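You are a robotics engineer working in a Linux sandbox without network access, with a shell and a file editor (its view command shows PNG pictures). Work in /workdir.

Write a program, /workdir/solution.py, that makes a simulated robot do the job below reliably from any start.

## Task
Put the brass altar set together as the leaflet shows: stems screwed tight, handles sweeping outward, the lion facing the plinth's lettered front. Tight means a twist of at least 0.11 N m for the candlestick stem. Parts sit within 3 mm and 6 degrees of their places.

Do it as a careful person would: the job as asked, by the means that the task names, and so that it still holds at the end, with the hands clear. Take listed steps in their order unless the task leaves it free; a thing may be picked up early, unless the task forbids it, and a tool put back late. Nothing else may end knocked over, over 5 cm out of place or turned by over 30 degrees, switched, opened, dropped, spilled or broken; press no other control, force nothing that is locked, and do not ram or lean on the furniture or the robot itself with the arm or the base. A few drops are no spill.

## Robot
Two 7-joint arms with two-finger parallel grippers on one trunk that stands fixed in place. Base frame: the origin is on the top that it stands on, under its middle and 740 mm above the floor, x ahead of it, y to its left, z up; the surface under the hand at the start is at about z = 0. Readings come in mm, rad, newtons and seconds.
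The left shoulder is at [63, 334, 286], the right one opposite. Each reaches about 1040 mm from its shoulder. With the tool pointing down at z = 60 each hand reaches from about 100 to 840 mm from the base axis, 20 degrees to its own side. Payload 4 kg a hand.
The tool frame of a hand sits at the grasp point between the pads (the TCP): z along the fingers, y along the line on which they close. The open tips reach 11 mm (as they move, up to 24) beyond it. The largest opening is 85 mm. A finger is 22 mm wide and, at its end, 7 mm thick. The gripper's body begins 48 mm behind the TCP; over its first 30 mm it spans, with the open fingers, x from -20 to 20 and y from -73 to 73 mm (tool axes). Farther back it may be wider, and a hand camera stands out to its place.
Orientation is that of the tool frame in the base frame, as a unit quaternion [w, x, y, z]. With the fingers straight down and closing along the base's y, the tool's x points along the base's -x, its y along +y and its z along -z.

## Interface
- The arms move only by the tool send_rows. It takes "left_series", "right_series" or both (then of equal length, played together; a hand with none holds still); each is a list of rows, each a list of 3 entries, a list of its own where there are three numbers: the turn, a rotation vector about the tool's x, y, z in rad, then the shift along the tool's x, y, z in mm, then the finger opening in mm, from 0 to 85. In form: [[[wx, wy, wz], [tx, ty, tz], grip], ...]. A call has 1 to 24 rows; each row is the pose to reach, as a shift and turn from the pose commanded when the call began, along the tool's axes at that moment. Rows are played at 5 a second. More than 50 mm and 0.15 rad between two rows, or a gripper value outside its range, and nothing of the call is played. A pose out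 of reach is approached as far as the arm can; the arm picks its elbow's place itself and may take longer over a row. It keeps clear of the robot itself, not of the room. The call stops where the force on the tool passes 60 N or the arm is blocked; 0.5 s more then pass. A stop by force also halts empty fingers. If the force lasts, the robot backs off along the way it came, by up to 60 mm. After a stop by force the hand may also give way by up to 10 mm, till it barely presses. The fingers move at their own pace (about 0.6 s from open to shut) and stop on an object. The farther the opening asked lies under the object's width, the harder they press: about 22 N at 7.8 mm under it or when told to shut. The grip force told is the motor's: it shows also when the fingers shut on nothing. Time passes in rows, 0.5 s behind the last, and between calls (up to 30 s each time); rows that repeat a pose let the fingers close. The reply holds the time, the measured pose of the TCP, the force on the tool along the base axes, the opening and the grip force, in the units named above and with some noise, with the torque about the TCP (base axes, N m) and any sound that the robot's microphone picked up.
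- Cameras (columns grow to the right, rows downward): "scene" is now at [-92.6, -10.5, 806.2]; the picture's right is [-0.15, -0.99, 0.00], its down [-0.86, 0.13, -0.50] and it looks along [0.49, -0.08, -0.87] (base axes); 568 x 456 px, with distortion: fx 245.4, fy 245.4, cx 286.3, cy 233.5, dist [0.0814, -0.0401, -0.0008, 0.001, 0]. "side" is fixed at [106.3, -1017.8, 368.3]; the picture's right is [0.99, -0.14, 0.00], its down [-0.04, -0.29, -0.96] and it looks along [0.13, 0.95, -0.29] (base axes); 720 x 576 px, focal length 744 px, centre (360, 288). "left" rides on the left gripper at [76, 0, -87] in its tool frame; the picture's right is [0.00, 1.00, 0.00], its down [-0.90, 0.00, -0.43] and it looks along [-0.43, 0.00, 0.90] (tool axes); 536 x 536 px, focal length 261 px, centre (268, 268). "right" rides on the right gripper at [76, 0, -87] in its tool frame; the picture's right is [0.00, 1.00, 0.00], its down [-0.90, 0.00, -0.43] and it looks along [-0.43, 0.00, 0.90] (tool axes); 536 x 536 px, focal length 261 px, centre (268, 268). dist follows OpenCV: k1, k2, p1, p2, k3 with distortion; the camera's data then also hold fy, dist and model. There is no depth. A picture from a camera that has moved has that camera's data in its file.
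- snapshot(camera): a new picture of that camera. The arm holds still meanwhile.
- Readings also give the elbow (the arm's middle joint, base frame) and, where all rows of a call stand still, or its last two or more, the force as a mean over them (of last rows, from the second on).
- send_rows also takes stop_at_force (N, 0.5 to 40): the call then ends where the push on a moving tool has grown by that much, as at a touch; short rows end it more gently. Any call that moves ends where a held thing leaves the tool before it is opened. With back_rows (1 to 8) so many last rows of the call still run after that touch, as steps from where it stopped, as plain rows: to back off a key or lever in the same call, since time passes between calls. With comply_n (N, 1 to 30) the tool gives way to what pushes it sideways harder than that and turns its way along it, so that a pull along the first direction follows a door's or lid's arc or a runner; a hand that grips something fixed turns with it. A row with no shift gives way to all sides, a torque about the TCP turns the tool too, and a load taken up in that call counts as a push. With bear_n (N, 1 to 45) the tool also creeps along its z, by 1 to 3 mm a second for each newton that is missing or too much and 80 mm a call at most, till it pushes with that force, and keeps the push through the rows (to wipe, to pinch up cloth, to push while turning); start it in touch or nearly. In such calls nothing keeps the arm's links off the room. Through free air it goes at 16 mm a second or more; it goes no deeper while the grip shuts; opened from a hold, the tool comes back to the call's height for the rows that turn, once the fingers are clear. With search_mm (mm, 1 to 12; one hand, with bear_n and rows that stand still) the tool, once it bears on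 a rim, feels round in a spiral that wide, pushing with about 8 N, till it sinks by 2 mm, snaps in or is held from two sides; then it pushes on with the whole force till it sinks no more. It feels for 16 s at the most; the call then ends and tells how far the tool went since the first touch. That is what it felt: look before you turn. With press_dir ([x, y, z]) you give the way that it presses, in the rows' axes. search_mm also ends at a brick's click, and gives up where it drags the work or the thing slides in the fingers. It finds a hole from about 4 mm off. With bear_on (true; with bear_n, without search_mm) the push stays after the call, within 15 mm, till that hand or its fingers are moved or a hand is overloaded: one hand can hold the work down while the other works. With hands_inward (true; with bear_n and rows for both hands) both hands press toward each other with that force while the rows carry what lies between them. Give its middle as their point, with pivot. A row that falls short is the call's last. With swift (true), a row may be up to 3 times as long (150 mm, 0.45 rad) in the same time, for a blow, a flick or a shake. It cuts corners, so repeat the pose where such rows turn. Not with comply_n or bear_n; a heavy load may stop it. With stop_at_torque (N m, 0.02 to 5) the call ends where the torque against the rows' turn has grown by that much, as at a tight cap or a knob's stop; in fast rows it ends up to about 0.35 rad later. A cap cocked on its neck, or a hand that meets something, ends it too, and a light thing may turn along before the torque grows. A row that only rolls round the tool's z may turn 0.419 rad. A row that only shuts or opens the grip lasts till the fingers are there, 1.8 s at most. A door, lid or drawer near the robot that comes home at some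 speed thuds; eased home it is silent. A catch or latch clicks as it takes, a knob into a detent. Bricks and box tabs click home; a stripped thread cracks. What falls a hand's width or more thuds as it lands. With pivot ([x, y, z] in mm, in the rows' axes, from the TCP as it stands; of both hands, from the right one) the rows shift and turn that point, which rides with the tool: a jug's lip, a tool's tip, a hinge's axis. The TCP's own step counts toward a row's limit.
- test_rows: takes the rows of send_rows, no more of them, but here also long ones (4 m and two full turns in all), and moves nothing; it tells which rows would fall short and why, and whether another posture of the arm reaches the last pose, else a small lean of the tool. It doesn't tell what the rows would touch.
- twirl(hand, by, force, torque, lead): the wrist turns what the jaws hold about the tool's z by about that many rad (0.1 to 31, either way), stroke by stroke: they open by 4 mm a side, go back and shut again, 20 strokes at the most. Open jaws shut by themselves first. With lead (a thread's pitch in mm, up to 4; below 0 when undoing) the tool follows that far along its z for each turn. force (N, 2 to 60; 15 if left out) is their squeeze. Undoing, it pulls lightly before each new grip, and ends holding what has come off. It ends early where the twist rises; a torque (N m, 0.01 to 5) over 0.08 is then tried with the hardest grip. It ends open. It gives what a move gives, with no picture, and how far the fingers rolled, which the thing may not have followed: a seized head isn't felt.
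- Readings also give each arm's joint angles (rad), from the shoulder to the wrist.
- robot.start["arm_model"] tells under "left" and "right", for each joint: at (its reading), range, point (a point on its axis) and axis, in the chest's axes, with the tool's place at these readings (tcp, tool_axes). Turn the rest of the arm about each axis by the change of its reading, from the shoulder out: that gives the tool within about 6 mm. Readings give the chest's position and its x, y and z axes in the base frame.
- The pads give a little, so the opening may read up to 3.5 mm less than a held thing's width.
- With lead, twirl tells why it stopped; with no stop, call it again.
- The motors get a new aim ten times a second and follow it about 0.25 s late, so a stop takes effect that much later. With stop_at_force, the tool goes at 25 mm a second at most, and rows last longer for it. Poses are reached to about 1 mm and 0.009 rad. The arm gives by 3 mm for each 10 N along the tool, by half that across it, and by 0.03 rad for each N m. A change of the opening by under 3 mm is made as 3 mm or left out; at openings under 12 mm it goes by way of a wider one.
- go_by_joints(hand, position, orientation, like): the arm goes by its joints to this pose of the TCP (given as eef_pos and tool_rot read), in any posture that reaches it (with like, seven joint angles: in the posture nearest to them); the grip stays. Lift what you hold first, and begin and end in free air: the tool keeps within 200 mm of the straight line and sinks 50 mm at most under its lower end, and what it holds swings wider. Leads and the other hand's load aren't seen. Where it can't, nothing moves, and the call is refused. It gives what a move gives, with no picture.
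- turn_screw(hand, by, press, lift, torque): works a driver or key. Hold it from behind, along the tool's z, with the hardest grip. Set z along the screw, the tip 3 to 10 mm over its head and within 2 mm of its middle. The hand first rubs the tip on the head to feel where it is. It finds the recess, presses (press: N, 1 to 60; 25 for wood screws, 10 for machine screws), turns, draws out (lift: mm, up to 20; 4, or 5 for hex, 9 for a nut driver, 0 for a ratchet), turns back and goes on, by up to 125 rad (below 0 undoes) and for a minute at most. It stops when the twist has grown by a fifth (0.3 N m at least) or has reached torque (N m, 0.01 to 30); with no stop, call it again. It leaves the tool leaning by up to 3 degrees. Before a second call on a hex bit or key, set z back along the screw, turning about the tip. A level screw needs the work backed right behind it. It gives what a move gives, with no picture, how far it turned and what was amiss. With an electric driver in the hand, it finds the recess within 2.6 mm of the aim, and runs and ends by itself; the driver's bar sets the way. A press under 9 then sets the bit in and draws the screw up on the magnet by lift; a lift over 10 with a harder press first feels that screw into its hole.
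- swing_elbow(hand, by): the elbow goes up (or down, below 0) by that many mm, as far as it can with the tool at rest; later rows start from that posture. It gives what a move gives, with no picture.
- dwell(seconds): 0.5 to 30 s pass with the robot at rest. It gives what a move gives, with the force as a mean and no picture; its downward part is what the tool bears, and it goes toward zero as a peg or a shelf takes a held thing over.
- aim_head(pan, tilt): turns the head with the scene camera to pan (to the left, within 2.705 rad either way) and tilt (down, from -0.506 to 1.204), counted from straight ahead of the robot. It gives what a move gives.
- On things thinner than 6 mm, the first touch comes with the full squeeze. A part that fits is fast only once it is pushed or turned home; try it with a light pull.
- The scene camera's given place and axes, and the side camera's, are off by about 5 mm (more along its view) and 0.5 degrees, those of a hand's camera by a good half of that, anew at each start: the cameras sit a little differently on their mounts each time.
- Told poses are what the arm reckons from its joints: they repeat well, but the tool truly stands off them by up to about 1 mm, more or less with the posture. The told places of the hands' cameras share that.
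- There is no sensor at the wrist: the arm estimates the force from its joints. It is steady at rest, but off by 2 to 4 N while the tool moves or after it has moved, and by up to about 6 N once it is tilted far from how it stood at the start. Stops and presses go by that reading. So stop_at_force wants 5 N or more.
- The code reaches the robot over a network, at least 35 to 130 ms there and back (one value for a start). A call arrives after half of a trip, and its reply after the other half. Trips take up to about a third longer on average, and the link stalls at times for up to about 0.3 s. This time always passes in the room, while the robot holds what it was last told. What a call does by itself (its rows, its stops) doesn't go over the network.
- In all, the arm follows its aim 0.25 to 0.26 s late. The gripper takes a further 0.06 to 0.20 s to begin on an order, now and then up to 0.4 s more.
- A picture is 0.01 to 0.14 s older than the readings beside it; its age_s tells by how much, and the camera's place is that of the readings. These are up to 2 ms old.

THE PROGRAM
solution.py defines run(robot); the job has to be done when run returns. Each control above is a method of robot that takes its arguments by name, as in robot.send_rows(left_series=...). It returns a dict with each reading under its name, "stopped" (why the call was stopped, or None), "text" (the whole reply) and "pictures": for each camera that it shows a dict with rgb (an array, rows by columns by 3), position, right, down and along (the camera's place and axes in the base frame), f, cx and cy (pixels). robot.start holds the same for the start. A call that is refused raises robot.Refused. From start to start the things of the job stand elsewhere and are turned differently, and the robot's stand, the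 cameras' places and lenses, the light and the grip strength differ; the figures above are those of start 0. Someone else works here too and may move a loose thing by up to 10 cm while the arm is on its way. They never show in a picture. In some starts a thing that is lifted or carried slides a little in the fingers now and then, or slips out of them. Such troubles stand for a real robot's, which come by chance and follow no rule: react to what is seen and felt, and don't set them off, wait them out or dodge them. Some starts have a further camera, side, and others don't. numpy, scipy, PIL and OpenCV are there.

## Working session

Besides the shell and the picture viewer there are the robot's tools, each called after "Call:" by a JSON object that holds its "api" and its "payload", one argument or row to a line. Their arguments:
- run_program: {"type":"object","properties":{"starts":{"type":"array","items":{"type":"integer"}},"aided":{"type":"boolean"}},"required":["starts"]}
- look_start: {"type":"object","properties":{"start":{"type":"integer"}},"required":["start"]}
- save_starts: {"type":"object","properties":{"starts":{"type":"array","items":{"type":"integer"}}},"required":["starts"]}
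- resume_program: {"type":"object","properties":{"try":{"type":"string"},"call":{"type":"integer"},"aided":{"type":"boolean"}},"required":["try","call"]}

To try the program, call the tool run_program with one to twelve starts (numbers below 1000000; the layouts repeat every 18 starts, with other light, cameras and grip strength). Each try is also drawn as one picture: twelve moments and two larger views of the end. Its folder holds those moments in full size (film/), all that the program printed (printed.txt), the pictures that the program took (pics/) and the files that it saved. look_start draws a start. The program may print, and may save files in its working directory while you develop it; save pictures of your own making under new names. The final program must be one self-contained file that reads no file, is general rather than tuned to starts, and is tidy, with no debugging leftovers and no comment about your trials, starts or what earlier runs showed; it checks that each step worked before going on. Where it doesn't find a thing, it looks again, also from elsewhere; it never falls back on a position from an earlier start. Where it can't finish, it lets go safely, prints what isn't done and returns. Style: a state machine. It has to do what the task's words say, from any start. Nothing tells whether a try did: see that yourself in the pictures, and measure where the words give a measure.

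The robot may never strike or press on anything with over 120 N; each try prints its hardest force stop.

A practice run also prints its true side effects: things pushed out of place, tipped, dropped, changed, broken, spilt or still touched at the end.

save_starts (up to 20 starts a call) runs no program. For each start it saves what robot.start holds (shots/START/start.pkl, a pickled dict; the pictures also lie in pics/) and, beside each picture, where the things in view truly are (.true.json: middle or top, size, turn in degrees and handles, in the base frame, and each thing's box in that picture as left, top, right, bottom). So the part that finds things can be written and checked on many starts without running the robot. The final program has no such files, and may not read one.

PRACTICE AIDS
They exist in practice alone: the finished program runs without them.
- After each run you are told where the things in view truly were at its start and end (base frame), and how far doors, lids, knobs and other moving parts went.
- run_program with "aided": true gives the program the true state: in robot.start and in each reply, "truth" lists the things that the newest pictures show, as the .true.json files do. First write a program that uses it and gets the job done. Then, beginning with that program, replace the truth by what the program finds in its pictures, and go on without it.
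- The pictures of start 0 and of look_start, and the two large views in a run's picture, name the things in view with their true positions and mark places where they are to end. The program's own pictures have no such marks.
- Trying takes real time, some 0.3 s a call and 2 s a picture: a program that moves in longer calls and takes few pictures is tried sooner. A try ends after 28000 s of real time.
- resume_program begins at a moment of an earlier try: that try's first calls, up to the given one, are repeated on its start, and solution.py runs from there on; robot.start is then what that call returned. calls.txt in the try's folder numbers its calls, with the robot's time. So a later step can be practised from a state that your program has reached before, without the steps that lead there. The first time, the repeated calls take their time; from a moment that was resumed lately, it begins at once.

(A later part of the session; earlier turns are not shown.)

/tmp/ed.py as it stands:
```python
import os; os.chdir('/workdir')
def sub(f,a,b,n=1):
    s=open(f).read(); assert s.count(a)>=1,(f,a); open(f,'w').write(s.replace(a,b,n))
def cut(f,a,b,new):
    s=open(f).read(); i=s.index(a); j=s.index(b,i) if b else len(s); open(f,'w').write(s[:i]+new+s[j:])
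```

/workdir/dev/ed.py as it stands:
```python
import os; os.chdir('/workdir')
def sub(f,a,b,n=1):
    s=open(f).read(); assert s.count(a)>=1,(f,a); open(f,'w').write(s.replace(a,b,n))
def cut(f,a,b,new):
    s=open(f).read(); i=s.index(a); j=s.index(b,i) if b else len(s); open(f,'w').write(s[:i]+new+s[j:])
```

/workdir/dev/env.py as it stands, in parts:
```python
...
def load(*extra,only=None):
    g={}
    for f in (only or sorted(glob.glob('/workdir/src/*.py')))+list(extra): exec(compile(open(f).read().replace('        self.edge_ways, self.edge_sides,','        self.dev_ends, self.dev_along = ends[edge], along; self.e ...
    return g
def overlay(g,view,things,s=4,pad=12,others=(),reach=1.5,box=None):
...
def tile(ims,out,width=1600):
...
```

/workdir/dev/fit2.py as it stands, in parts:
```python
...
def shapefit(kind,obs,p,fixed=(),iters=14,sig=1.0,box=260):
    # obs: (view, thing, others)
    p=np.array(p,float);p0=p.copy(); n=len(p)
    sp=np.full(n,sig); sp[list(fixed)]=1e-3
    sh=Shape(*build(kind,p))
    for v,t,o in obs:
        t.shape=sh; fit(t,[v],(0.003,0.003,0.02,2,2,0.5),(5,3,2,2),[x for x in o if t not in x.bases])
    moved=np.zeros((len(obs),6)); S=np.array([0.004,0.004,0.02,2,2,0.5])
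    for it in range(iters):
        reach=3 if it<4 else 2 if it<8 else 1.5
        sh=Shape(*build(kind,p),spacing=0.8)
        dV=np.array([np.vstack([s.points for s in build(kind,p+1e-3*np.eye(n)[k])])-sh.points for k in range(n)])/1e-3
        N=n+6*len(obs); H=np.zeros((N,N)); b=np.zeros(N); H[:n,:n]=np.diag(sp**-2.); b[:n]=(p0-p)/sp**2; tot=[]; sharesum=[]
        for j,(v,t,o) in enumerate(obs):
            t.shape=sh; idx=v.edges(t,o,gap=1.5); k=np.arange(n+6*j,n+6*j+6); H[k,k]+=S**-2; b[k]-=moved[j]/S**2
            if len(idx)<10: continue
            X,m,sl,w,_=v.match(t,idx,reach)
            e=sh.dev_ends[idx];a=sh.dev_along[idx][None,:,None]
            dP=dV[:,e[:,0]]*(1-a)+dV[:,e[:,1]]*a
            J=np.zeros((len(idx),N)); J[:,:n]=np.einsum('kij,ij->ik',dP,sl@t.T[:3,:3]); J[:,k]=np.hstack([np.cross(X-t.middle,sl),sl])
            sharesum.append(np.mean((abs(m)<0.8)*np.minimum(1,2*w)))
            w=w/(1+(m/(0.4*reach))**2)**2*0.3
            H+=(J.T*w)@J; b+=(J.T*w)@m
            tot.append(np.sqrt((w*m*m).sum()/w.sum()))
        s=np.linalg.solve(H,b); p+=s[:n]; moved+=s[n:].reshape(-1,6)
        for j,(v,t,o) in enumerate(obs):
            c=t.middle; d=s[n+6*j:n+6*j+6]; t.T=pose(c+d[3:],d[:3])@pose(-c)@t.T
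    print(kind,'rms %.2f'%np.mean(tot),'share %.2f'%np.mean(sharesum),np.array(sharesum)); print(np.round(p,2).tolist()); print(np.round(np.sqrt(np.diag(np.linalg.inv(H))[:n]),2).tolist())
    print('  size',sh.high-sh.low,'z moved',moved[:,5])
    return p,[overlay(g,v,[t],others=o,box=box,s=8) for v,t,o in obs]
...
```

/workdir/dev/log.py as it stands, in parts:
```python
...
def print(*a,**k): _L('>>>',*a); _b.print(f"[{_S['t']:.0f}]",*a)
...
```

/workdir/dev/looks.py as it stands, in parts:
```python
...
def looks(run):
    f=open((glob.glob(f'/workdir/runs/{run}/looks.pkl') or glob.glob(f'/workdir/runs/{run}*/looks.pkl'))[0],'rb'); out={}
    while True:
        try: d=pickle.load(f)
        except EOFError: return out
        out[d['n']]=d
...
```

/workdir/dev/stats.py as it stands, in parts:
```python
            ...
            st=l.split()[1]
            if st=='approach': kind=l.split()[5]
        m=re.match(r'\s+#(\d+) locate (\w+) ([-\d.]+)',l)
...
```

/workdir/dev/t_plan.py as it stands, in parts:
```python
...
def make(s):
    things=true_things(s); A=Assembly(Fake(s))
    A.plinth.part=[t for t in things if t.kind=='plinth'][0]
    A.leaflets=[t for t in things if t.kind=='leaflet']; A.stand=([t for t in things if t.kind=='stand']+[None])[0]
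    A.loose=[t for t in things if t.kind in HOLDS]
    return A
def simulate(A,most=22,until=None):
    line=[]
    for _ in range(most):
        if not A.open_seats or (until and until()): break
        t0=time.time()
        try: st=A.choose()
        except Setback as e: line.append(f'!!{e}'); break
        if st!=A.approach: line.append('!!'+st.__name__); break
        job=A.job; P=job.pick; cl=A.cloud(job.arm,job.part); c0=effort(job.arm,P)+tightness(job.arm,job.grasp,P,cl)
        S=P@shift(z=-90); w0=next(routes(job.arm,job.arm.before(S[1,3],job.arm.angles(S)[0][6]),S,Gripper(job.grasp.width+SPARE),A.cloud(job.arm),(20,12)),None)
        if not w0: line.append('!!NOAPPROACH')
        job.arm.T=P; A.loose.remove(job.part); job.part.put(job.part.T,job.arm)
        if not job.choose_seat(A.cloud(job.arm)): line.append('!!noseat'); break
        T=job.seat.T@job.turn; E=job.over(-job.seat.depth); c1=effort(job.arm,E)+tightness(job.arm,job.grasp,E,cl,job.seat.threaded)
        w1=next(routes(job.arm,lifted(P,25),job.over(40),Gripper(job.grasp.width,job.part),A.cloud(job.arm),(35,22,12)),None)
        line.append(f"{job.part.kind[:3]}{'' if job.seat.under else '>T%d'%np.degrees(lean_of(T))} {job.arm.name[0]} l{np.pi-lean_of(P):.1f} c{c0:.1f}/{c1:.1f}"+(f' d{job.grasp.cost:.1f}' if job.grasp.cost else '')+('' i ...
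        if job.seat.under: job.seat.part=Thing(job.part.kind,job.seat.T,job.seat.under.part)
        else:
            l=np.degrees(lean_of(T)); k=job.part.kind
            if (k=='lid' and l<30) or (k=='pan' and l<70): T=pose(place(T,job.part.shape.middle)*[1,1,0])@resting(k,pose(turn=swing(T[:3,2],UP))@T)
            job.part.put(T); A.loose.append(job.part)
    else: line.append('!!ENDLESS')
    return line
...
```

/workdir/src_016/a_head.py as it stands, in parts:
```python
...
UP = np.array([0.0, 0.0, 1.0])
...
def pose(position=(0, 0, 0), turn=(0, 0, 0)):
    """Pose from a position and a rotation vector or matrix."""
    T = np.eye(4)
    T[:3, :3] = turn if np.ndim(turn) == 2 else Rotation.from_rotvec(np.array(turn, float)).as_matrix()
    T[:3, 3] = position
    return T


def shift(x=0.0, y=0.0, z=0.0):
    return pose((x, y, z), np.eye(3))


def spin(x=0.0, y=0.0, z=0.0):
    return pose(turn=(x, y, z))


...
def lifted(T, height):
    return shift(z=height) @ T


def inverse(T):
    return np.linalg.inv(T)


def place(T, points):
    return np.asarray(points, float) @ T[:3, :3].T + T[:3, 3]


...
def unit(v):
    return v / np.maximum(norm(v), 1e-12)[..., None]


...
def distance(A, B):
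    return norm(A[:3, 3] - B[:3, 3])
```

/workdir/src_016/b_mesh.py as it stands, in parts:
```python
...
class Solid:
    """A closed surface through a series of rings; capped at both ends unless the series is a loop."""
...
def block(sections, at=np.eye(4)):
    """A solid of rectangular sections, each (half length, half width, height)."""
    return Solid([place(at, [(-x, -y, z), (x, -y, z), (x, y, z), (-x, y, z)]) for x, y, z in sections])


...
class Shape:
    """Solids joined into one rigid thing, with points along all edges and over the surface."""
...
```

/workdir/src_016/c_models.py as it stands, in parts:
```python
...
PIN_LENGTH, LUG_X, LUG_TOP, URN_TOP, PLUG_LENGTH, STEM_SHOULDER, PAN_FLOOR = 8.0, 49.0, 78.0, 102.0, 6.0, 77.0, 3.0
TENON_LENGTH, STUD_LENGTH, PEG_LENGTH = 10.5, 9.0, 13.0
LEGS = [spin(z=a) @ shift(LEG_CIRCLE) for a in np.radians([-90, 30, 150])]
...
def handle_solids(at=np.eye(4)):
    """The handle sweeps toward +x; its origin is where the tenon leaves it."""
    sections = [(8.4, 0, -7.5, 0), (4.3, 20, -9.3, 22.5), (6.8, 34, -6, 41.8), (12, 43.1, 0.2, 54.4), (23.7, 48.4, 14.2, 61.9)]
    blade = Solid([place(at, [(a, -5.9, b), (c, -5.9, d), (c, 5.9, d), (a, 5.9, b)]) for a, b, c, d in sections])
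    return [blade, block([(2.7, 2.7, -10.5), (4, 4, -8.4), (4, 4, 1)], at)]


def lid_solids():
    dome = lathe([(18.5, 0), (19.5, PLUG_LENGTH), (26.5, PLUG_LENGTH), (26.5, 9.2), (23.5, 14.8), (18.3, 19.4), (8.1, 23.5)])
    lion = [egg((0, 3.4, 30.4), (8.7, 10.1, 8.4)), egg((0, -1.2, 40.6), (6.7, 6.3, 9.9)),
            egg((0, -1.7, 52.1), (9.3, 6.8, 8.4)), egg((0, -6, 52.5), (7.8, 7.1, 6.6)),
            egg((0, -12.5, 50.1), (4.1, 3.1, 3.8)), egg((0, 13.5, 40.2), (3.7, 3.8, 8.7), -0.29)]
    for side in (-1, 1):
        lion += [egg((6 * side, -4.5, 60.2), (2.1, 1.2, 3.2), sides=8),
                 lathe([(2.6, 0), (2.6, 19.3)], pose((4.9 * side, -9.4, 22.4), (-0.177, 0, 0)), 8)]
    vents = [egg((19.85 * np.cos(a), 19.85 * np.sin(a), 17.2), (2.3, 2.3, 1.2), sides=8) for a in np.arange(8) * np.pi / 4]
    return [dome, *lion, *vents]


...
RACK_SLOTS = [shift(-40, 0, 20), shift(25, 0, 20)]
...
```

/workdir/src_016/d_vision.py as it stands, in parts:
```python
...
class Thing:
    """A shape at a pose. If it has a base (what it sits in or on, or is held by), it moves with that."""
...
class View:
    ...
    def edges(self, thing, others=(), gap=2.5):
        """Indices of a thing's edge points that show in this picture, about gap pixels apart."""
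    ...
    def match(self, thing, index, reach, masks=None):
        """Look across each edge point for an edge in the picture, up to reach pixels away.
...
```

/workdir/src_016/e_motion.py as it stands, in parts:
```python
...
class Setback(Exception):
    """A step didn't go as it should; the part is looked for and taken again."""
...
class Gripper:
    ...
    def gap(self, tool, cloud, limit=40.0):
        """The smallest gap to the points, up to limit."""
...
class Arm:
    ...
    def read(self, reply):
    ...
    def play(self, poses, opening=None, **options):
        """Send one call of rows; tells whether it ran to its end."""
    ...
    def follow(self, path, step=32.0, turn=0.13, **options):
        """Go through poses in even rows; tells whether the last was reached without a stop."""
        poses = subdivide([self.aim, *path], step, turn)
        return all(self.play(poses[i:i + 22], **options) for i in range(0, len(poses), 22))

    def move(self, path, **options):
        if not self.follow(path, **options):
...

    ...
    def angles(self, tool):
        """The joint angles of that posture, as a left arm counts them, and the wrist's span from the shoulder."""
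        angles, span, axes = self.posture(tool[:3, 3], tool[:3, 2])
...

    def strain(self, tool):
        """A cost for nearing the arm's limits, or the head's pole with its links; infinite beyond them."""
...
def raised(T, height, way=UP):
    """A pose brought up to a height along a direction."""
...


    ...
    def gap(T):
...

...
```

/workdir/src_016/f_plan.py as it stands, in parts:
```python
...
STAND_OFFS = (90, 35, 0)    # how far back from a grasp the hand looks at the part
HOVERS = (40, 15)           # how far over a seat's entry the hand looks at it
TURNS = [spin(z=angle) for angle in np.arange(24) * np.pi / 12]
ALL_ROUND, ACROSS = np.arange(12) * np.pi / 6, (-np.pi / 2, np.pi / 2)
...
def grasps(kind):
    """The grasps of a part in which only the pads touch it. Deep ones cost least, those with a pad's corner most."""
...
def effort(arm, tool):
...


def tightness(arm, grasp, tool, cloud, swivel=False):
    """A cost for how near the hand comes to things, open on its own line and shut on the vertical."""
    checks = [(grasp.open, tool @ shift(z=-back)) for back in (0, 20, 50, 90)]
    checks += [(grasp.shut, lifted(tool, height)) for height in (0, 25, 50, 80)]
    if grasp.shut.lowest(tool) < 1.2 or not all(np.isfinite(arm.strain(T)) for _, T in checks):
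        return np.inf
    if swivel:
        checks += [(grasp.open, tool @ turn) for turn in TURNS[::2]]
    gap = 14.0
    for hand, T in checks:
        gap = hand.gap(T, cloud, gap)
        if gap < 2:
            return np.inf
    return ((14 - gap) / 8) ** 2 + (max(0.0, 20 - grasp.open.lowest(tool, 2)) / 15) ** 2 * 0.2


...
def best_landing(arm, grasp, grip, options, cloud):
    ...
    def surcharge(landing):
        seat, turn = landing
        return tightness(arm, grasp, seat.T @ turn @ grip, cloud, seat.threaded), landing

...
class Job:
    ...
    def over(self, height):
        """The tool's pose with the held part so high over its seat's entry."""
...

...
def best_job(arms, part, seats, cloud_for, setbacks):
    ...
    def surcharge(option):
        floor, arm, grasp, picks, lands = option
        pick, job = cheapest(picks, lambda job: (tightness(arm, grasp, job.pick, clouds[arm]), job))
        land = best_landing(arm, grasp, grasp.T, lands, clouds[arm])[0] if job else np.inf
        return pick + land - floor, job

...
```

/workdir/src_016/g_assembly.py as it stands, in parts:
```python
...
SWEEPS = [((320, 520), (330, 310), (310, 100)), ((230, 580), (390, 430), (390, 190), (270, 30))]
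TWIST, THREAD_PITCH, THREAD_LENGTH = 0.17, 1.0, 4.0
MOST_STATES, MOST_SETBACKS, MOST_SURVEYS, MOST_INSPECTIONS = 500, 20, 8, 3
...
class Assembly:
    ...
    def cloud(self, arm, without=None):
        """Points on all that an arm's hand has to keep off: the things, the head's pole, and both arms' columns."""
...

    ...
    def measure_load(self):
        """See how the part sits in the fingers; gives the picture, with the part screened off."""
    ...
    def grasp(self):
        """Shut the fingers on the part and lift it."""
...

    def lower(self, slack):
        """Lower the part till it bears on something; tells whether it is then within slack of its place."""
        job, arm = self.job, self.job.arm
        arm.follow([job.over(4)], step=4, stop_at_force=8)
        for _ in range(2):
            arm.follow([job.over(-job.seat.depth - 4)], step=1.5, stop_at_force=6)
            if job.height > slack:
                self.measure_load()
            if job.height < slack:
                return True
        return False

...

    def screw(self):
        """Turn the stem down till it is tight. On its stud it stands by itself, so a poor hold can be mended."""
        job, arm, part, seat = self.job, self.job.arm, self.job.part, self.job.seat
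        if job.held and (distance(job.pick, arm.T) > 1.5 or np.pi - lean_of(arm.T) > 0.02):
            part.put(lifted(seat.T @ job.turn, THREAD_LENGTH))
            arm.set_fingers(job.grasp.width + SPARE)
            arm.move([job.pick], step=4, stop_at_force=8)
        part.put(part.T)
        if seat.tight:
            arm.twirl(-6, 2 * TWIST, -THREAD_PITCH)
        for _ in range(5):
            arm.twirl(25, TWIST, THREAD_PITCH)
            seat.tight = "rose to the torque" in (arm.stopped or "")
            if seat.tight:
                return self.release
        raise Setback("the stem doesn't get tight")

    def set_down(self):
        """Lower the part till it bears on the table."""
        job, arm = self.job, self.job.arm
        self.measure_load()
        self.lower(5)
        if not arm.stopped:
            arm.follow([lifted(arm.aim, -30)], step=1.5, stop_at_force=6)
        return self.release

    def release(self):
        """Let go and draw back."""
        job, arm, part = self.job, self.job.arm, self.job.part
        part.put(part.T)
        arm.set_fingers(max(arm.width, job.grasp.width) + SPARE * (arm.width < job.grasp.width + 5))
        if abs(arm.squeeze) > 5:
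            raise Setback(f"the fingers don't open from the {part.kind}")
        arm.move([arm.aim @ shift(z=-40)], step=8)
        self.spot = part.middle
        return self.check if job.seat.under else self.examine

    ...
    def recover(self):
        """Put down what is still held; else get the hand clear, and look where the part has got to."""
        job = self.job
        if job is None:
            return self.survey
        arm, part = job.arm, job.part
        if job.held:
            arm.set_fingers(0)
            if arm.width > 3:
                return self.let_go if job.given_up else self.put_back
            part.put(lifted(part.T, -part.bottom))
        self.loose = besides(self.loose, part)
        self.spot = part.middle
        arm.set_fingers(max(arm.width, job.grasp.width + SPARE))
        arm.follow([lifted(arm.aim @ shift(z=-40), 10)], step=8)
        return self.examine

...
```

View /workdir/v/a.png

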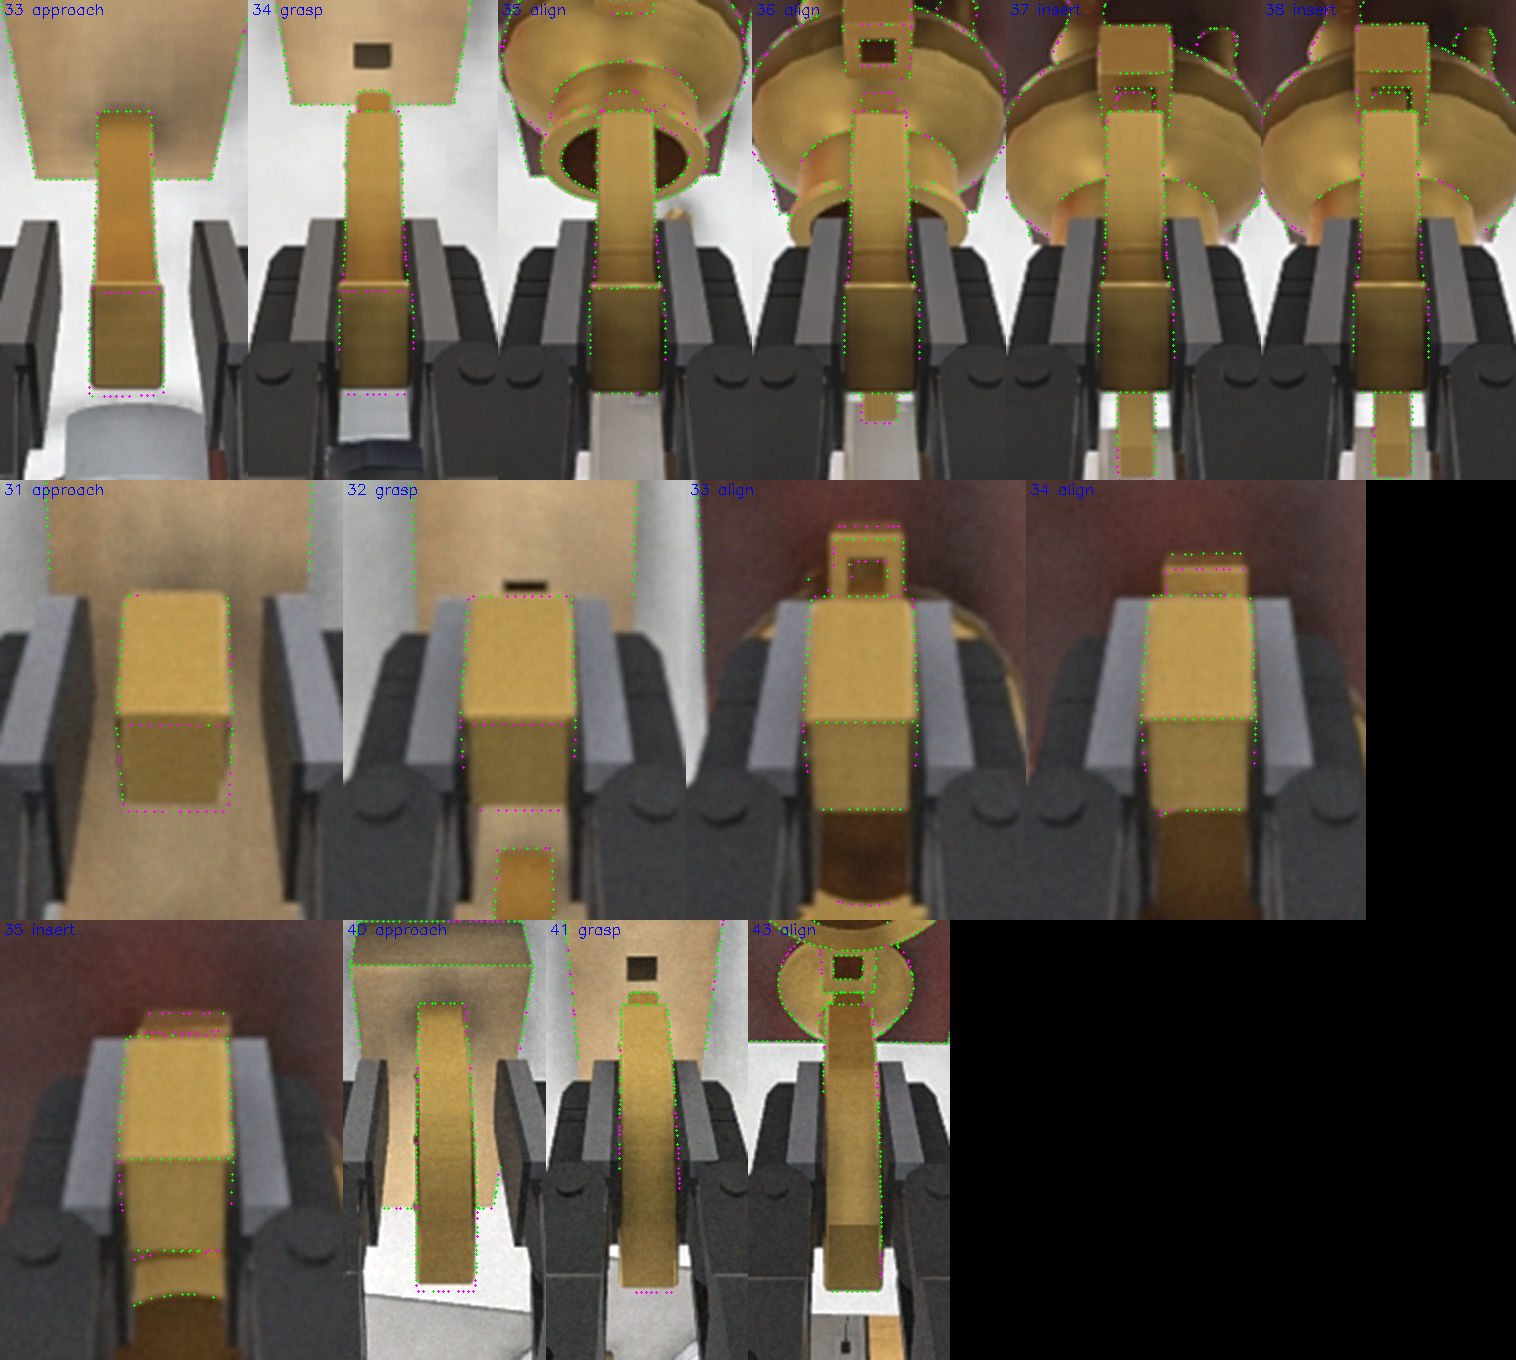

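```bash
cd /workdir; cat > dev/fit3.py <<'E'
from dev.looks import *
def build(p):
    h=p[0]; sec=[(p[1],0,p[2],0)]+[tuple(p[i:i+4]) for i in (3,7,11,15)]
    return [Solid([[(a,-h,b),(c,-h,d),(c,h,d),(a,h,b)] for a,b,c,d in sec]),block([(p[20],p[20],p[21]),(p[19],p[19],p[22]),(p[19],p[19],1)])]
P0=[5.9, 8.2,-7.8, 4.3,20,-9.3,22.5, 6.8,34,-6,41.8, 12,43.1,0.2,54, 23.7,48,14.2,61.2, 3.9,2.9,-11,-9]
def groups(run):
    L=looks(run); G=[]; ns=sorted(L)
    for n in ns:
        d=L[n]
        if d['state']=='grasp' and d['part'][0]=='handle' and all(L[n-k]['state']=='approach' for k in (1,2,3)):
            v,th,part=mk(L[n-1]); base=part.base
            if base is None: continue
            obs=[(mk(L[k])[0],np.eye(4),0.1,True) for k in (n-3,n-2,n-1)]
            obs.append((mk(d)[0],d['tool']@inverse(L[n-1]['tool']),0.25,False))
            slot=min((spin(z=f)@s for f in (0,np.pi) for s in RACK_SLOTS),key=lambda s:distance(base.T@s,part.T))
            G.append(dict(name=f'{run}#{n}',base=base,slot=slot,obs=obs,others=[t for t in th if t is not part and t.kind!='leaflet']))
    ins=[n for n in ns if L[n]['state']=='inspect']
    chk=[n for n in ns if L[n]['state']=='check' and L[n]['part'][0]=='handle']
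    sets=[(ins,None)] if ins else []
    for nn,_ in sets+[(chk[i:i+2],1) for i in range(0,len(chk),2)]:
        for turn in (0,np.pi):
            v,th,part=mk(L[nn[-1]]); urn=[t for t in th if t.kind=='urn'][0]; slot=spin(z=turn)@shift(LUG_X,0,LUG_TOP)
            hs=[t for t in th if t.kind=='handle' and distance(t.T,urn.T@slot)<5]
            if hs: G.append(dict(name=f'{run}#{nn[-1]}',base=urn,slot=slot,obs=[(mk(L[k])[0],np.eye(4),0.4,True) for k in nn],others=[t for t in th if t is not hs[0] and t.kind!='leaflet']))
    return G
def main(runs):
    G=sum((groups(r) for r in runs),[]); p=np.array(P0,float); p0=p.copy(); n=len(p); sp=np.full(n,0.7)
    S=[]; 
    for q in G:
        q['i']=n+len(S); S+=[0.002,0.002,0.02,2,2,1.0, 0.003,0.003,0.03,0.3,0.3,0.02]
        for o in q['obs']: S+=[o[2]]*3
        q['B0']=q['base'].T.copy()
    S=np.array([*sp,*S]); x=np.zeros(len(S))
    for it in range(12):
        reach=3 if it<5 else 2 if it<9 else 1.5
        p=p0+x[:n]; sh=Shape(*build(p),spacing=0.8)
        dV=np.array([np.vstack([s.points for s in build(p+1e-3*np.eye(n)[k])])-sh.points for k in range(n)])/1e-3
        H=np.diag(S**-2.); b=-x/S**2; ims=[]; shares=[]
        for q in G:
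            i=q['i']; c=q['B0'][:3,3]; B=pose(c+x[i+3:i+6],x[i:i+3])@pose(-c)@q['B0']; q['base'].T=B
            T=B@q['slot']; Th=T@pose(x[i+9:i+12],x[i+6:i+9])
            for j,(v,M,_,withbase) in enumerate(q['obs']):
                k=i+12+3*j; N=pose(x[k:k+3]); t=Thing('handle',N@M@Th,shape=sh); base=Thing(q['base'].kind,N@B); oth=[o for o in q['others'] if o is not q['base']]
                for th,o in ((t,oth+[base]),(base,oth+[t]))[:1+withbase]:
                    idx=v.edges(th,o,gap=1.5 if th is t else 3)
                    if len(idx)<10: continue
                    X,m,sl,w,_=v.match(th,idx,reach); J=np.zeros((len(idx),len(S))); J[:,k:k+3]=sl
                    Mi=inverse(M); X0=place(Mi,X); sl0=sl@M[:3,:3]
                    J[:,i:i+6]=np.hstack([np.cross(X0-c,sl0),sl0])
                    if th is t:
                        e=sh.dev_ends[idx];a=sh.dev_along[idx][None,:,None]
                        J[:,:n]=np.einsum('kij,ij->ik',dV[:,e[:,0]]*(1-a)+dV[:,e[:,1]]*a,sl@t.T[:3,:3])
                        J[:,i+6:i+12]=np.hstack([np.cross(X0-T[:3,3],sl0)@T[:3,:3],sl0@T[:3,:3]])
                        shares.append(np.mean((abs(m)<0.8)*np.minimum(1,2*w)))
                        if it==11: ims.append(overlay(g,v,[t],others=o,box=200,s=8))
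                    w=w/(1+(m/(0.5*reach))**2)**2*0.3
                    H+=(J.T*w)@J; b+=(J.T*w)@m
        x+=np.linalg.solve(H,b); print(it,'%.3f'%np.mean(shares),end='; ')
    print(); print(np.round(p0+x[:n],2).tolist()); print(np.round(np.sqrt(np.diag(np.linalg.inv(H))[:n]),2).tolist()); print(sh.low,sh.high)
    for q in G: i=q['i']; print(q['name'],q['base'].kind,'base',x[i+3:i+6],'play',x[i+9:i+12],np.degrees(x[i+6:i+9]))
    tile(ims[:60],'v/a.png',1640)
main(sys.argv[1:])
E
timeout 550 python3 -m dev.fit3 016_start1 016_start9 016_start15 015_start2
```

```text
0 0.629; 1 0.764; 2 0.810; 3 0.823; 4 0.830; 5 0.849; 6 0.849; 7 0.848; 8 0.847; 9 0.850; 10 0.845; 11 0.844; 
[5.79, 8.69, -7.64, 3.87, 20.28, -9.78, 22.44, 6.43, 33.85, -6.43, 41.08, 12.47, 42.78, 0.82, 53.88, 23.49, 46.83, 14.89, 60.67, 4.03, 2.87, -10.86, -8.96]
[0.02, 0.16, 0.15, 0.23, 0.59, 0.14, 0.56, 0.3, 0.58, 0.21, 0.47, 0.44, 0.38, 0.23, 0.24, 0.11, 0.14, 0.1, 0.1, 0.22, 0.47, 0.55, 0.63]
[ -9.78  -5.79 -10.86] [23.5   5.79 60.67]
016_start1#32 stand base [-0.   -0.03  0.27] play [-0.05 -0.    0.  ] [ 0.01 -0.01 -0.42]
016_start1#41 stand base [ 0.08 -0.34 -0.54] play [-0.06  0.03 -0.  ] [-0.   -0.01 -0.35]
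016_start1#112 urn base [-0.68 -0.37  0.07] play [ 0.04 -0.01  0.  ] [ 0.02 -0.01  0.17]
016_start1#112 urn base [-0.41 -0.4   0.12] play [-0.07 -0.06  0.  ] [-0.01 -0.02  0.02]
016_start1#37 urn base [-0.04 -0.23 -0.14] play [ 0.11  0.11 -0.  ] [-0.05  0.04 -0.06]
016_start1#45 urn base [-0.34 -0.03 -0.22] play [ 0.02  0.13 -0.  ] [-0.05 -0.03 -0.9 ]
016_start1#45 urn base [-0.39 -0.11 -0.3 ] play [-0.13 -0.07 -0.  ] [ 0.04 -0.01 -0.21]
016_start9#26 stand base [-0.01  0.19 -0.22] play [0.04 0.01 0.  ] [-0.08  0.05  0.44]
016_start9#34 stand base [-0.02 -0.05  0.07] play [-0.18  0.01  0.  ] [-0.01 -0.06  0.02]
016_start9#115 urn base [-0.38 -0.39 -0.07] play [ 0.13 -0.06  0.  ] [-0.01  0.02  0.06]
016_start9#115 urn base [-0.37 -0.35 -0.05] play [-0.04  0.02  0.  ] [ 0.03 -0.01 -0.32]
016_start9#30 urn base [ 0.15 -0.12  0.37] play [ 0.13  0.01 -0.  ] [ 0.02 -0.01 -0.58]
016_start9#40 urn base [-0.54 -0.62  0.49] play [ 0.11 -0.06 -0.  ] [-0.01  0.03 -0.15]
016_start9#40 urn base [-0.59 -0.52  0.34] play [-0.05  0.03 -0.  ] [ 0.   -0.   -0.19]
016_start15#26 stand base [0.22 0.48 1.21] play [-0.05  0.1   0.  ] [ 0.    0.   -0.34]
016_start15#34 stand base [-0.13 -0.61  1.24] play [-0.   -0.01  0.  ] [ 0.    0.01 -0.34]
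016_start15#101 urn base [-0.23 -0.98  0.36] play [ 0.09 -0.07  0.  ] [0.02 0.02 1.15]
016_start15#101 urn base [-0.15 -0.96  0.28] play [-0.04  0.02  0.  ] [-0.01 -0.01  0.01]
016_start15#30 urn base [ 0.07 -0.63 -0.02] play [-0.18 -0.09 -0.  ] [ 0.06 -0.03 -0.29]
016_start15#42 urn base [-0.39 -0.56  0.56] play [0.1  0.04 0.  ] [-0.03  0.04 -0.38]
016_start15#42 urn base [-0.45 -0.54  0.45] play [-0.06  0.14  0.  ] [ 0.01  0.02 -0.15]
015_start2#26 stand base [-0.01 -0.15  0.15] play [-0.04  0.01 -0.  ] [-0.02 -0.04 -0.08]
015_start2#34 stand base [-0.01 -0.03  0.35] play [ 0.13 -0.04  0.  ] [ 0.01  0.07 -0.24]
015_start2#30 urn base [ 0.16  0.16 -0.06] play [-0.09 -0.09 -0.  ] [ 0.03 -0.02  1.28]
015_start2#38 urn base [-0.23 -0.27  0.37] play [ 0.09 -0.06 -0.  ] [-0.    0.02 -0.12]
015_start2#38 urn base [-0.27 -0.46  0.11] play [-0.    0.07 -0.  ] [-0.    0.01  0.28]
```

View /workdir/v/a.png

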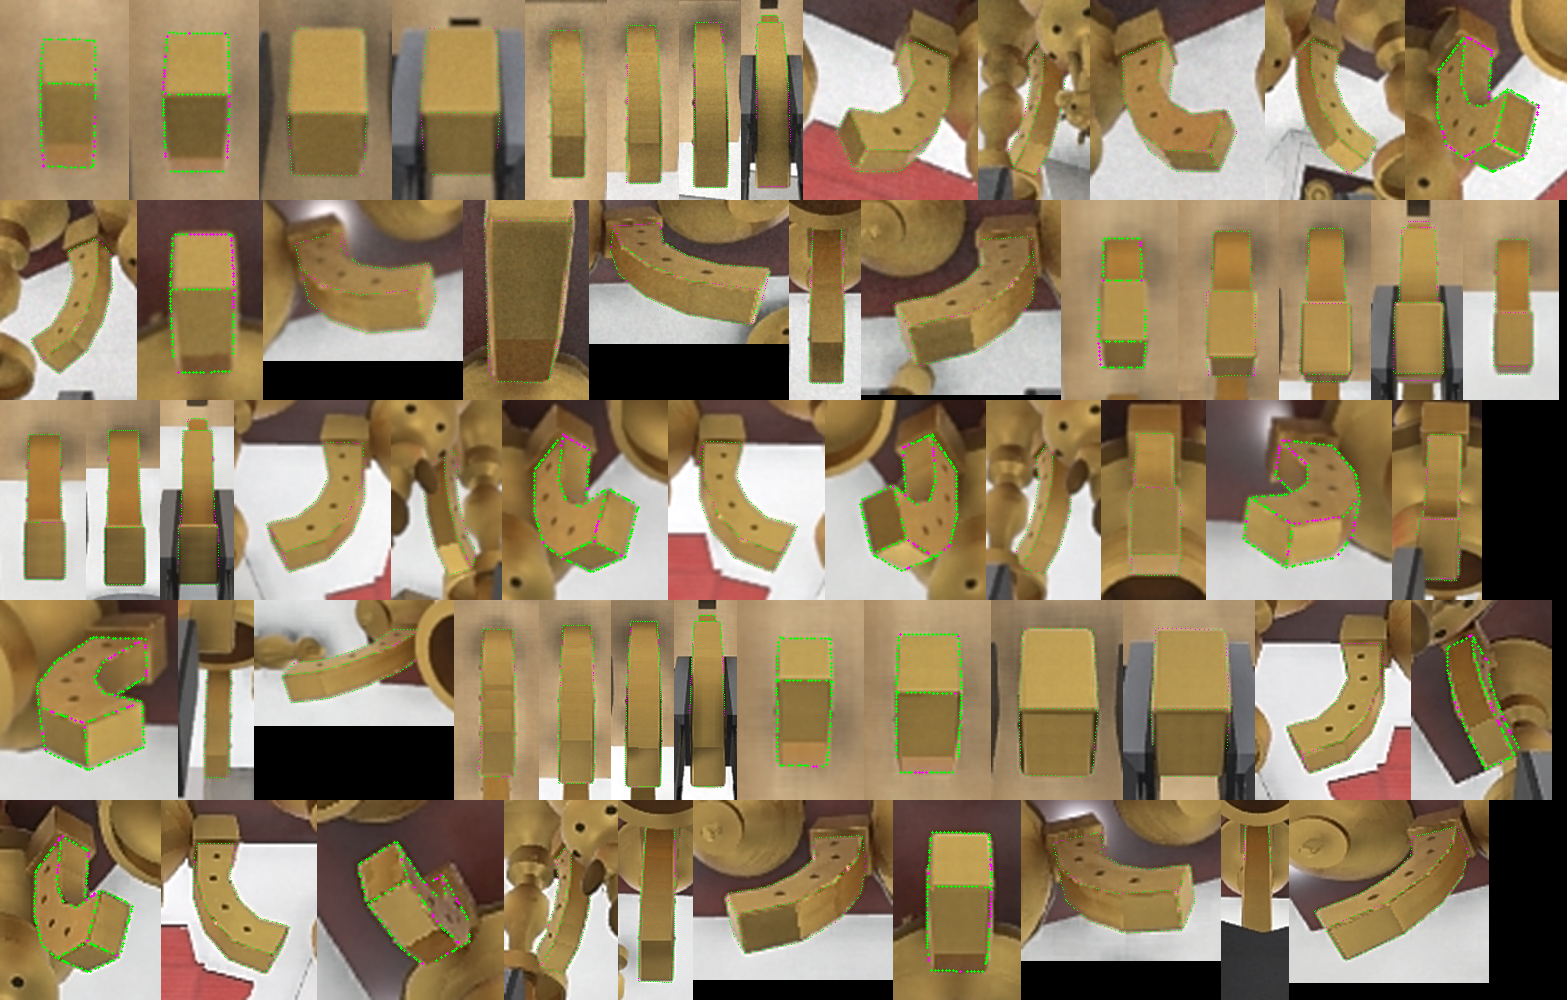

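```bash
cd /workdir; python3 - <<'E'
exec(open('/tmp/ed.py').read())
f='src/c_models.py'
cut(f,'    sections = [(8.4','def lid_solids','''    sections = [(8.7, 0, -7.6, 0), (3.9, 20.3, -9.8, 22.4), (6.4, 33.9, -6.4, 41.1), (12.5, 42.8, 0.8, 53.9),
                (23.5, 46.8, 14.9, 60.7)]
    blade = Solid([place(at, [(a, -5.8, b), (c, -5.8, d), (c, 5.8, d), (a, 5.8, b)]) for a, b, c, d in sections])
    return [blade, block([(2.9, 2.9, -TENON_LENGTH), (4, 4, -9), (4, 4, 1)], at)]


''')
sub(f,'= 10.5, 9.0, 13.0','= 11.0, 9.0, 13.0')
f='src/g_assembly.py'
cut(f,'    def lower(self','    def screw(self','''    def lower(self, slack, nudges):
        """Lower the part till it bears on something; tells whether it is then within slack of its place.

        While it isn't, this is tried again with each nudge along the camera's line of sight, where pictures tell least.
        """
        job, arm = self.job, self.job.arm
        for nudge in nudges:
            aside = pose(nudge * unit(np.cross(arm.aim[:3, 1], UP)))
            arm.follow([raised(arm.aim, job.over(3)[2, 3]), aside @ job.over(3)], step=4, stop_at_force=8)
            arm.follow([aside @ job.over(-job.seat.depth - 4)], step=1.5, stop_at_force=6)
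            if job.height > slack:
                self.measure_load()
            if job.height < slack:
                return True
        return False

    def insert(self):
        """Lower the part till it is home; if it keeps standing on the rim, feel for the hole."""
        job, arm = self.job, self.job.arm
        job.tries += 1
        slack = 2.3 + THREAD_LENGTH * job.seat.threaded
        if not self.lower(slack, NUDGES) and job.tries > 1:
            self.lower(slack, NUDGES[:1])
            arm.play([arm.aim] * 2, bear_n=10, search_mm=4, press_dir=(-arm.aim[2, :3]).tolist())
            self.measure_load()
        if -3 < job.height < slack:
            return self.screw if job.seat.threaded else self.release
        arm.move([lifted(arm.aim, job.seat.depth + 10)], step=5, stop_at_force=25)
        if job.tries < 3:
            return self.align
        raise Setback(f"the {job.part.kind} doesn't go in")

''')
sub(f,'self.lower(5)','self.lower(3, (0, 0))')
sub(f,'TWIST, THREAD_PITCH','NUDGES = (0, 0, 1.3, -1.3, 2.6, -2.6)\nTWIST, THREAD_PITCH')
E
cat > dev/tmp.py <<'E'
from dev.t_plan import *
A=make(6); simulate(A,most=1)
hs=[p for p in A.loose if p.kind=='handle']; arm=A.arms[1]; cl=A.cloud(arm)
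for g in grasps('handle'):
  for h in hs:
    P=h.T@g.T
    if g.cost<=0.8 and np.isfinite(effort(arm,P)):
      for s in A.seats[1:3]:
        T=s.T@g.T
        if np.isfinite(effort(arm,T)):
          print(h.T[:2,3].round(),P[:3,2],g.cost,'seat y',s.T[1,3].round(),[('%.0f'%arm.angles(Q)[1],arm.angles(Q)[0][4:].round(1).tolist(),'%.1f'%arm.strain(Q),'%.0f'%g.open.gap(Q,cl)) for Q in (T,T@shift(z=-40),lifted(T,55))])
E
python3 -m dev.tmp
```

```text
[ 163. -328.] [ 0.08 -0.86 -0.51] 0 seat y -5.0 [('301', [-1.8, 1.0, -0.1], '0.2', '0'), ('295', [-1.7, 1.0, -0.1], '2.6', '0'), ('305', [-1.7, 1.0, -0.3], '0.2', '0')]
[ 163. -328.] [ 0.08 -0.86 -0.51] 0 seat y -15.0 [('582', [0.5, 1.7, 0.4], '0.2', '2'), ('613', [0.4, 1.9, 0.4], '0.3', '12'), ('584', [0.5, 1.8, 0.4], '0.2', '40')]
[ 163. -328.] [ 0.08 -0.86 -0.51] 0.3 seat y -5.0 [('299', [-1.8, 1.0, -0.1], '0.5', '0'), ('294', [-1.6, 1.0, -0.1], 'inf', '0'), ('304', [-1.6, 1.0, -0.3], '0.5', '0')]
[ 163. -328.] [ 0.08 -0.86 -0.51] 0.3 seat y -15.0 [('590', [0.4, 1.8, 0.4], '0.2', '5'), ('621', [0.4, 1.9, 0.4], '0.5', '13'), ('593', [0.5, 1.9, 0.4], '0.3', '40')]
[ 163. -328.] [ 0.08 -0.86 -0.51] 0.8 seat y -5.0 [('297', [-1.7, 1.0, -0.1], '1.3', '0'), ('293', [-1.6, 1.0, -0.2], 'inf', '0'), ('303', [-1.6, 1.0, -0.3], '1.3', '0')]
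[ 163. -328.] [ 0.08 -0.86 -0.51] 0.8 seat y -15.0 [('600', [0.4, 1.8, 0.4], '0.2', '11'), ('631', [0.4, 1.9, 0.4], '0.7', '19'), ('603', [0.5, 1.9, 0.4], '0.5', '40')]
[ 163. -328.] [-0.06  0.7  -0.71] 0.8 seat y -5.0 [('648', [0.3, 1.8, 0.4], '0.3', '24'), ('677', [0.3, 2.0, 0.5], '1.0', '40'), ('657', [0.3, 1.9, 0.5], '0.7', '40')]
[ 168. -393.] [-0.06  0.7  -0.71] 0.8 seat y -5.0 [('648', [0.3, 1.8, 0.4], '0.3', '24'), ('677', [0.3, 2.0, 0.5], '1.0', '40'), ('657', [0.3, 1.9, 0.5], '0.7', '40')]
[ 168. -393.] [-0.04  0.49 -0.87] 0.8 seat y -5.0 [('598', [0.3, 1.5, 0.4], '0.2', '21'), ('623', [0.2, 1.6, 0.5], '0.2', '40'), ('612', [0.3, 1.6, 0.5], '0.2', '40')]
[ 168. -393.] [-0.04  0.49 -0.87] 0.8 seat y -15.0 [('326', [-1.0, 0.6, -1.0], '0.3', '0'), ('338', [-0.8, 0.7, -1.1], '1.4', '0'), ('352', [-0.8, 0.8, -1.3], '0.3', '0')]
```

```bash
cd /workdir; python3 - <<'E'
exec(open('/tmp/ed.py').read())
f='src/f_plan.py'
sub(f,'def tightness(arm, grasp, tool, cloud, swivel=False):','def tightness(arm, grasp, tool, cloud, stand_off, swivel=False):')
sub(f,'''    checks = [(grasp.open, tool @ shift(z=-back)) for back in (0, 20, 50, 90)]
    checks += [(grasp.shut, lifted(tool, height)) for height in (0, 25, 50, 80)]''','''    checks = [(grasp.open, tool @ shift(z=-share * stand_off)) for share in (0, 0.25, 0.55, 1)]
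    checks += [(grasp.shut, lifted(tool, height)) for height in (0, 25, 55)]''')
sub(f,'seat.T @ turn @ grip, cloud, seat.threaded)','seat.T @ turn @ grip, cloud, RETREAT, seat.threaded)')
sub(f,'job.pick, clouds[arm]), job))','job.pick, clouds[arm], STAND_OFFS[0]), job))')
sub(f,"TURNS = [","RETREAT = 40                # how far it draws back from a part that it has let go\nTURNS = [")
sub('src/g_assembly.py','arm.move([arm.aim @ shift(z=-40)], step=8)','arm.move([arm.aim @ shift(z=-RETREAT)], step=8)')
sub('src/g_assembly.py','lifted(arm.aim @ shift(z=-40), 10)','lifted(arm.aim @ shift(z=-RETREAT), 10)')
sub('dev/t_plan.py','job.grasp,P,cl)','job.grasp,P,cl,90)'); sub('dev/t_plan.py','E,cl,job.seat','E,cl,40,job.seat')
E
timeout 560 python3 -m dev.t_plan 6 3 9 0 > /tmp/p1.txt 2>&1 & timeout 560 python3 -m dev.t_plan 8 11 13 16; wait; cat /tmp/p1.txt
```

```text
{'urn': 1060, 'handle': 190, 'lid': 1274, 'stem': 154, 'pan': 252, 'socket': 175} 2.748534917831421
8 47s urn l l0.0 c0.2/0.2; han r l0.0 c0.2/0.1 d0.3; han r l0.3 c0.2/0.2 d0.8; lid l l0.3 c0.5/0.3; ste>T0 r l0.5 c1.5/2.2 d1.2; ste l l0.0 c0.1/1.0 8s; ste>T91 r l0.0 c0.4/0.2; ste>T0 l l0.8 c1.4/1.2 d0.3; ste r l0.0 c0.1/0.9; pan r l0.0 c0.2/0.1 9s; pan r l0.0 c0.2/0.2; soc r l0.0 c0.3/0.5 d0.3 18s; soc l l0.3 c0.2/0.5 d0.8
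11 43s urn l l0.0 c0.2/0.1; han l l0.0 c0.1/0.1 d0.3; han l l0.0 c0.1/0.1 d0.3; lid l l0.3 c0.3/0.2; ste>T0 l l0.5 c0.6/2.2 d0.3; ste l l0.0 c0.2/0.9 7s; ste>T0 l l0.6 c0.9/2.1 d1.2; ste r l0.0 c0.1/1.0; pan r l0.0 c0.2/0.2 7s; pan l l0.3 c0.2/0.2 d0.3; soc l l0.0 c0.1/0.5 d0.3 17s; soc r l0.3 c0.9/0.5 d0.8
13 37s urn l l0.0 c0.2/0.1; han l l0.0 c0.1/0.1 d0.3; han l l0.0 c0.1/0.1 d0.3; lid l l0.0 c0.1/0.1; ste r l0.0 c0.1/1.0 6s; ste>T91 r l0.3 c1.8/0.5 d0.3; ste>T0 r l0.8 c1.1/1.7 d0.3; ste l l0.0 c0.2/0.9; pan l l0.0 c0.2/0.1 7s; pan l l0.5 c0.5/0.5 d1.2; soc l l0.0 c0.2/0.5 d0.3 14s; soc r l0.0 c0.1/0.6 d0.3
16 46s urn r l0.3 c0.2/0.3; han r l0.0 c0.1/0.1 d0.3; han r l0.0 c0.2/0.2 d0.3; lid r l0.3 c0.4/0.3; ste r l0.0 c0.5/1.0; ste>T0 l l0.8 c1.1/1.4 d0.3; ste l l0.0 c0.2/0.9; pan l l0.0 c0.2/0.1 9s; pan l l0.3 c0.2/0.2 d0.3; soc l l0.3 c0.2/0.4 d0.8 22s; soc r l0.5 c0.6/1.1 d0.8
{'urn': 1060, 'handle': 190, 'lid': 1274, 'stem': 154, 'pan': 252, 'socket': 175} 2.674790143966675
6 41s urn r l0.0 c0.1/0.1; han r l1.0 c1.7/2.0 d0.8; han r l0.5 c0.7/0.6 d0.8; lid r l0.0 c0.3/0.1; ste>T0 l l0.5 c0.6/2.0 d0.3; ste r l0.0 c0.1/0.9 7s; ste>T0 r l0.8 c1.3/2.3 d1.2; ste r l0.0 c0.1/1.0; pan r l0.0 c0.2/0.1 8s; pan r l0.0 c0.3/0.2; soc l l0.0 c0.1/0.6 d0.3 17s; soc l l0.3 c0.2/0.5 d0.8
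3 43s urn r l0.0 c0.1/0.1; han l l0.3 c0.6/0.2 d0.3; han r l0.5 c0.8/0.6 d0.8; lid r l0.3 c0.2/0.2; ste r l0.0 c0.1/0.9 5s; ste>T91 r l0.2 c0.4/0.5; ste>T0 l l0.5 c0.6/2.1 d0.3; ste r l0.0 c0.1/1.0; pan r l0.0 c0.2/0.1 8s; pan r l0.0 c0.3/0.2; soc l l0.0 c0.1/0.6 d0.3 20s; soc r l0.3 c0.4/0.4 d0.8
9 37s urn r l0.0 c0.1/0.2; han r l0.3 c0.8/0.3 d0.8; han r l0.5 c1.0/0.5 d0.8; lid l l0.0 c0.1/0.2; ste>T0 r l0.5 c0.8/2.0 d0.3; ste l l0.0 c0.1/1.0 7s; ste>T0 l l0.5 c0.8/2.1 d0.3; ste r l0.0 c0.1/1.0; pan r l0.0 c0.2/0.1 8s; pan l l0.0 c0.2/0.1; soc r l0.0 c0.2/0.5 d0.3 13s; soc r l0.3 c0.4/0.5 d0.8
0 41s urn r l0.0 c0.1/0.1; han l l0.3 c0.4/0.3 d0.3; han l l0.0 c0.7/0.3 d0.3; lid r l0.3 c0.2/0.3; ste r l0.0 c0.7/0.9 d0.3; ste>T0 l l0.8 c1.2/1.2 d0.3; ste r l0.0 c0.1/1.0; pan r l0.3 c0.3/0.2 d0.3 9s; pan l l0.3 c0.2/0.3 d0.3; soc l l0.0 c0.1/0.6 d0.3 19s; soc r l0.0 c0.1/0.5 d0.3
```

```bash
cd /workdir; grep -h -B3 -A6 "== screw" runs/016_start1/log.txt runs/016_start15/log.txt | grep "twirl\|stop: .*twi\|off home" | cut -c1-200; grep -rhoi "[^\"]\{0,60\}\(thud\|microphone\|sound\)[^\"]\{0,80\}" runs/01[4-6]*/printed.txt runs/01[4-6]*/calls.txt | sort | uniq -c | head; sed -n 1,3p runs/016_start1/calls.txt | cut -c1-200; python3 - <<'E'
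import pickle
for s in range(18):
    d=pickle.load(open(f'shots/{s}/start.pkl','rb')); print(s,d['left_eef_pos'],d['right_eef_pos'])
E
```

```text
   off home [0.16 0.5  4.35] [-0.1  0.1  0.1] F [ 2.3  1.3 -2.2] -> screw
   twirl 17.104 w 32.3 z 140.6
   stop: the twist at the wrist rose to the torque asked for False F [ 0.9 -0.1 -0.9] z 139.0
   twirl 7.854 w 32.3 z 139.0
   off home [0.02 0.68 3.74] [-0.3 -0.1  0.2] F [ 0.7  0.2 -0.7] -> screw
   twirl 16.232 w 32.8 z 141.2
   stop: the twist at the wrist rose to the torque asked for False F [ 0.7  0.9 -0.8] z 140.3
   twirl 8.744 w 33.3 z 140.3
   off home [-0.19 -0.13  3.8 ] [0.1 0.  0.2] F [-0.8  2.2 -1.8] -> screw
   twirl 17.453 w 32.8 z 146.1
   stop: the twist at the wrist rose to the torque asked for False F [0.2 1.4 0.3] z 144.6
   twirl 7.418 w 33.2 z 144.6
   off home [0.33 0.23 4.5 ] [0.1 0.  0.1] F [ 1.6  0.5 -3.2] -> screw
   twirl 15.01 w 32.5 z 142.1
   stop: the twist at the wrist rose to the torque asked for False F [0.9 1.6 0.9] z 140.6
   twirl 10.105 w 33.2 z 140.6
1 1.2 s send_rows
2 8.6 s go_by_joints
3 15.0 s go_by_joints
0 [542.0, -40.1, 323.0] [416.6, -455.3, 313.2]
1 [485.1, 245.1, 255.5] [440.9, -129.6, 344.5]
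2 [477.5, 459.1, 284.2] [373.7, -43.1, 284.8]
3 [374.9, -29.2, 348.4] [446.3, -570.1, 342.7]
4 [375.3, -28.9, 347.9] [410.4, -357.8, 330.6]
5 [538.8, 70.4, 337.3] [428.8, -468.6, 337.7]
6 [542.7, 29.6, 330.4] [436.1, -451.5, 253.9]
7 [541.1, -49.4, 300.4] [443.8, -607.9, 280.3]
8 [456.6, 53.3, 247.0] [443.8, -314.0, 252.0]
9 [440.8, 131.1, 339.5] [429.1, -166.4, 325.0]
10 [543.0, 24.2, 292.9] [430.9, -418.0, 271.1]
11 [204.1, 637.7, 328.7] [375.9, -15.6, 327.8]
12 [373.5, -46.0, 245.2] [168.3, -662.4, 324.6]
13 [487.6, 503.5, 341.1] [376.0, -2.7, 353.8]
14 [374.9, -35.4, 267.9] [415.6, -644.8, 282.9]
15 [434.3, 394.0, 267.2] [374.7, -26.8, 342.1]
16 [433.2, 154.2, 288.7] [449.2, -306.1, 334.8]
17 [428.1, 469.9, 323.0] [372.9, 49.3, 330.1]
```

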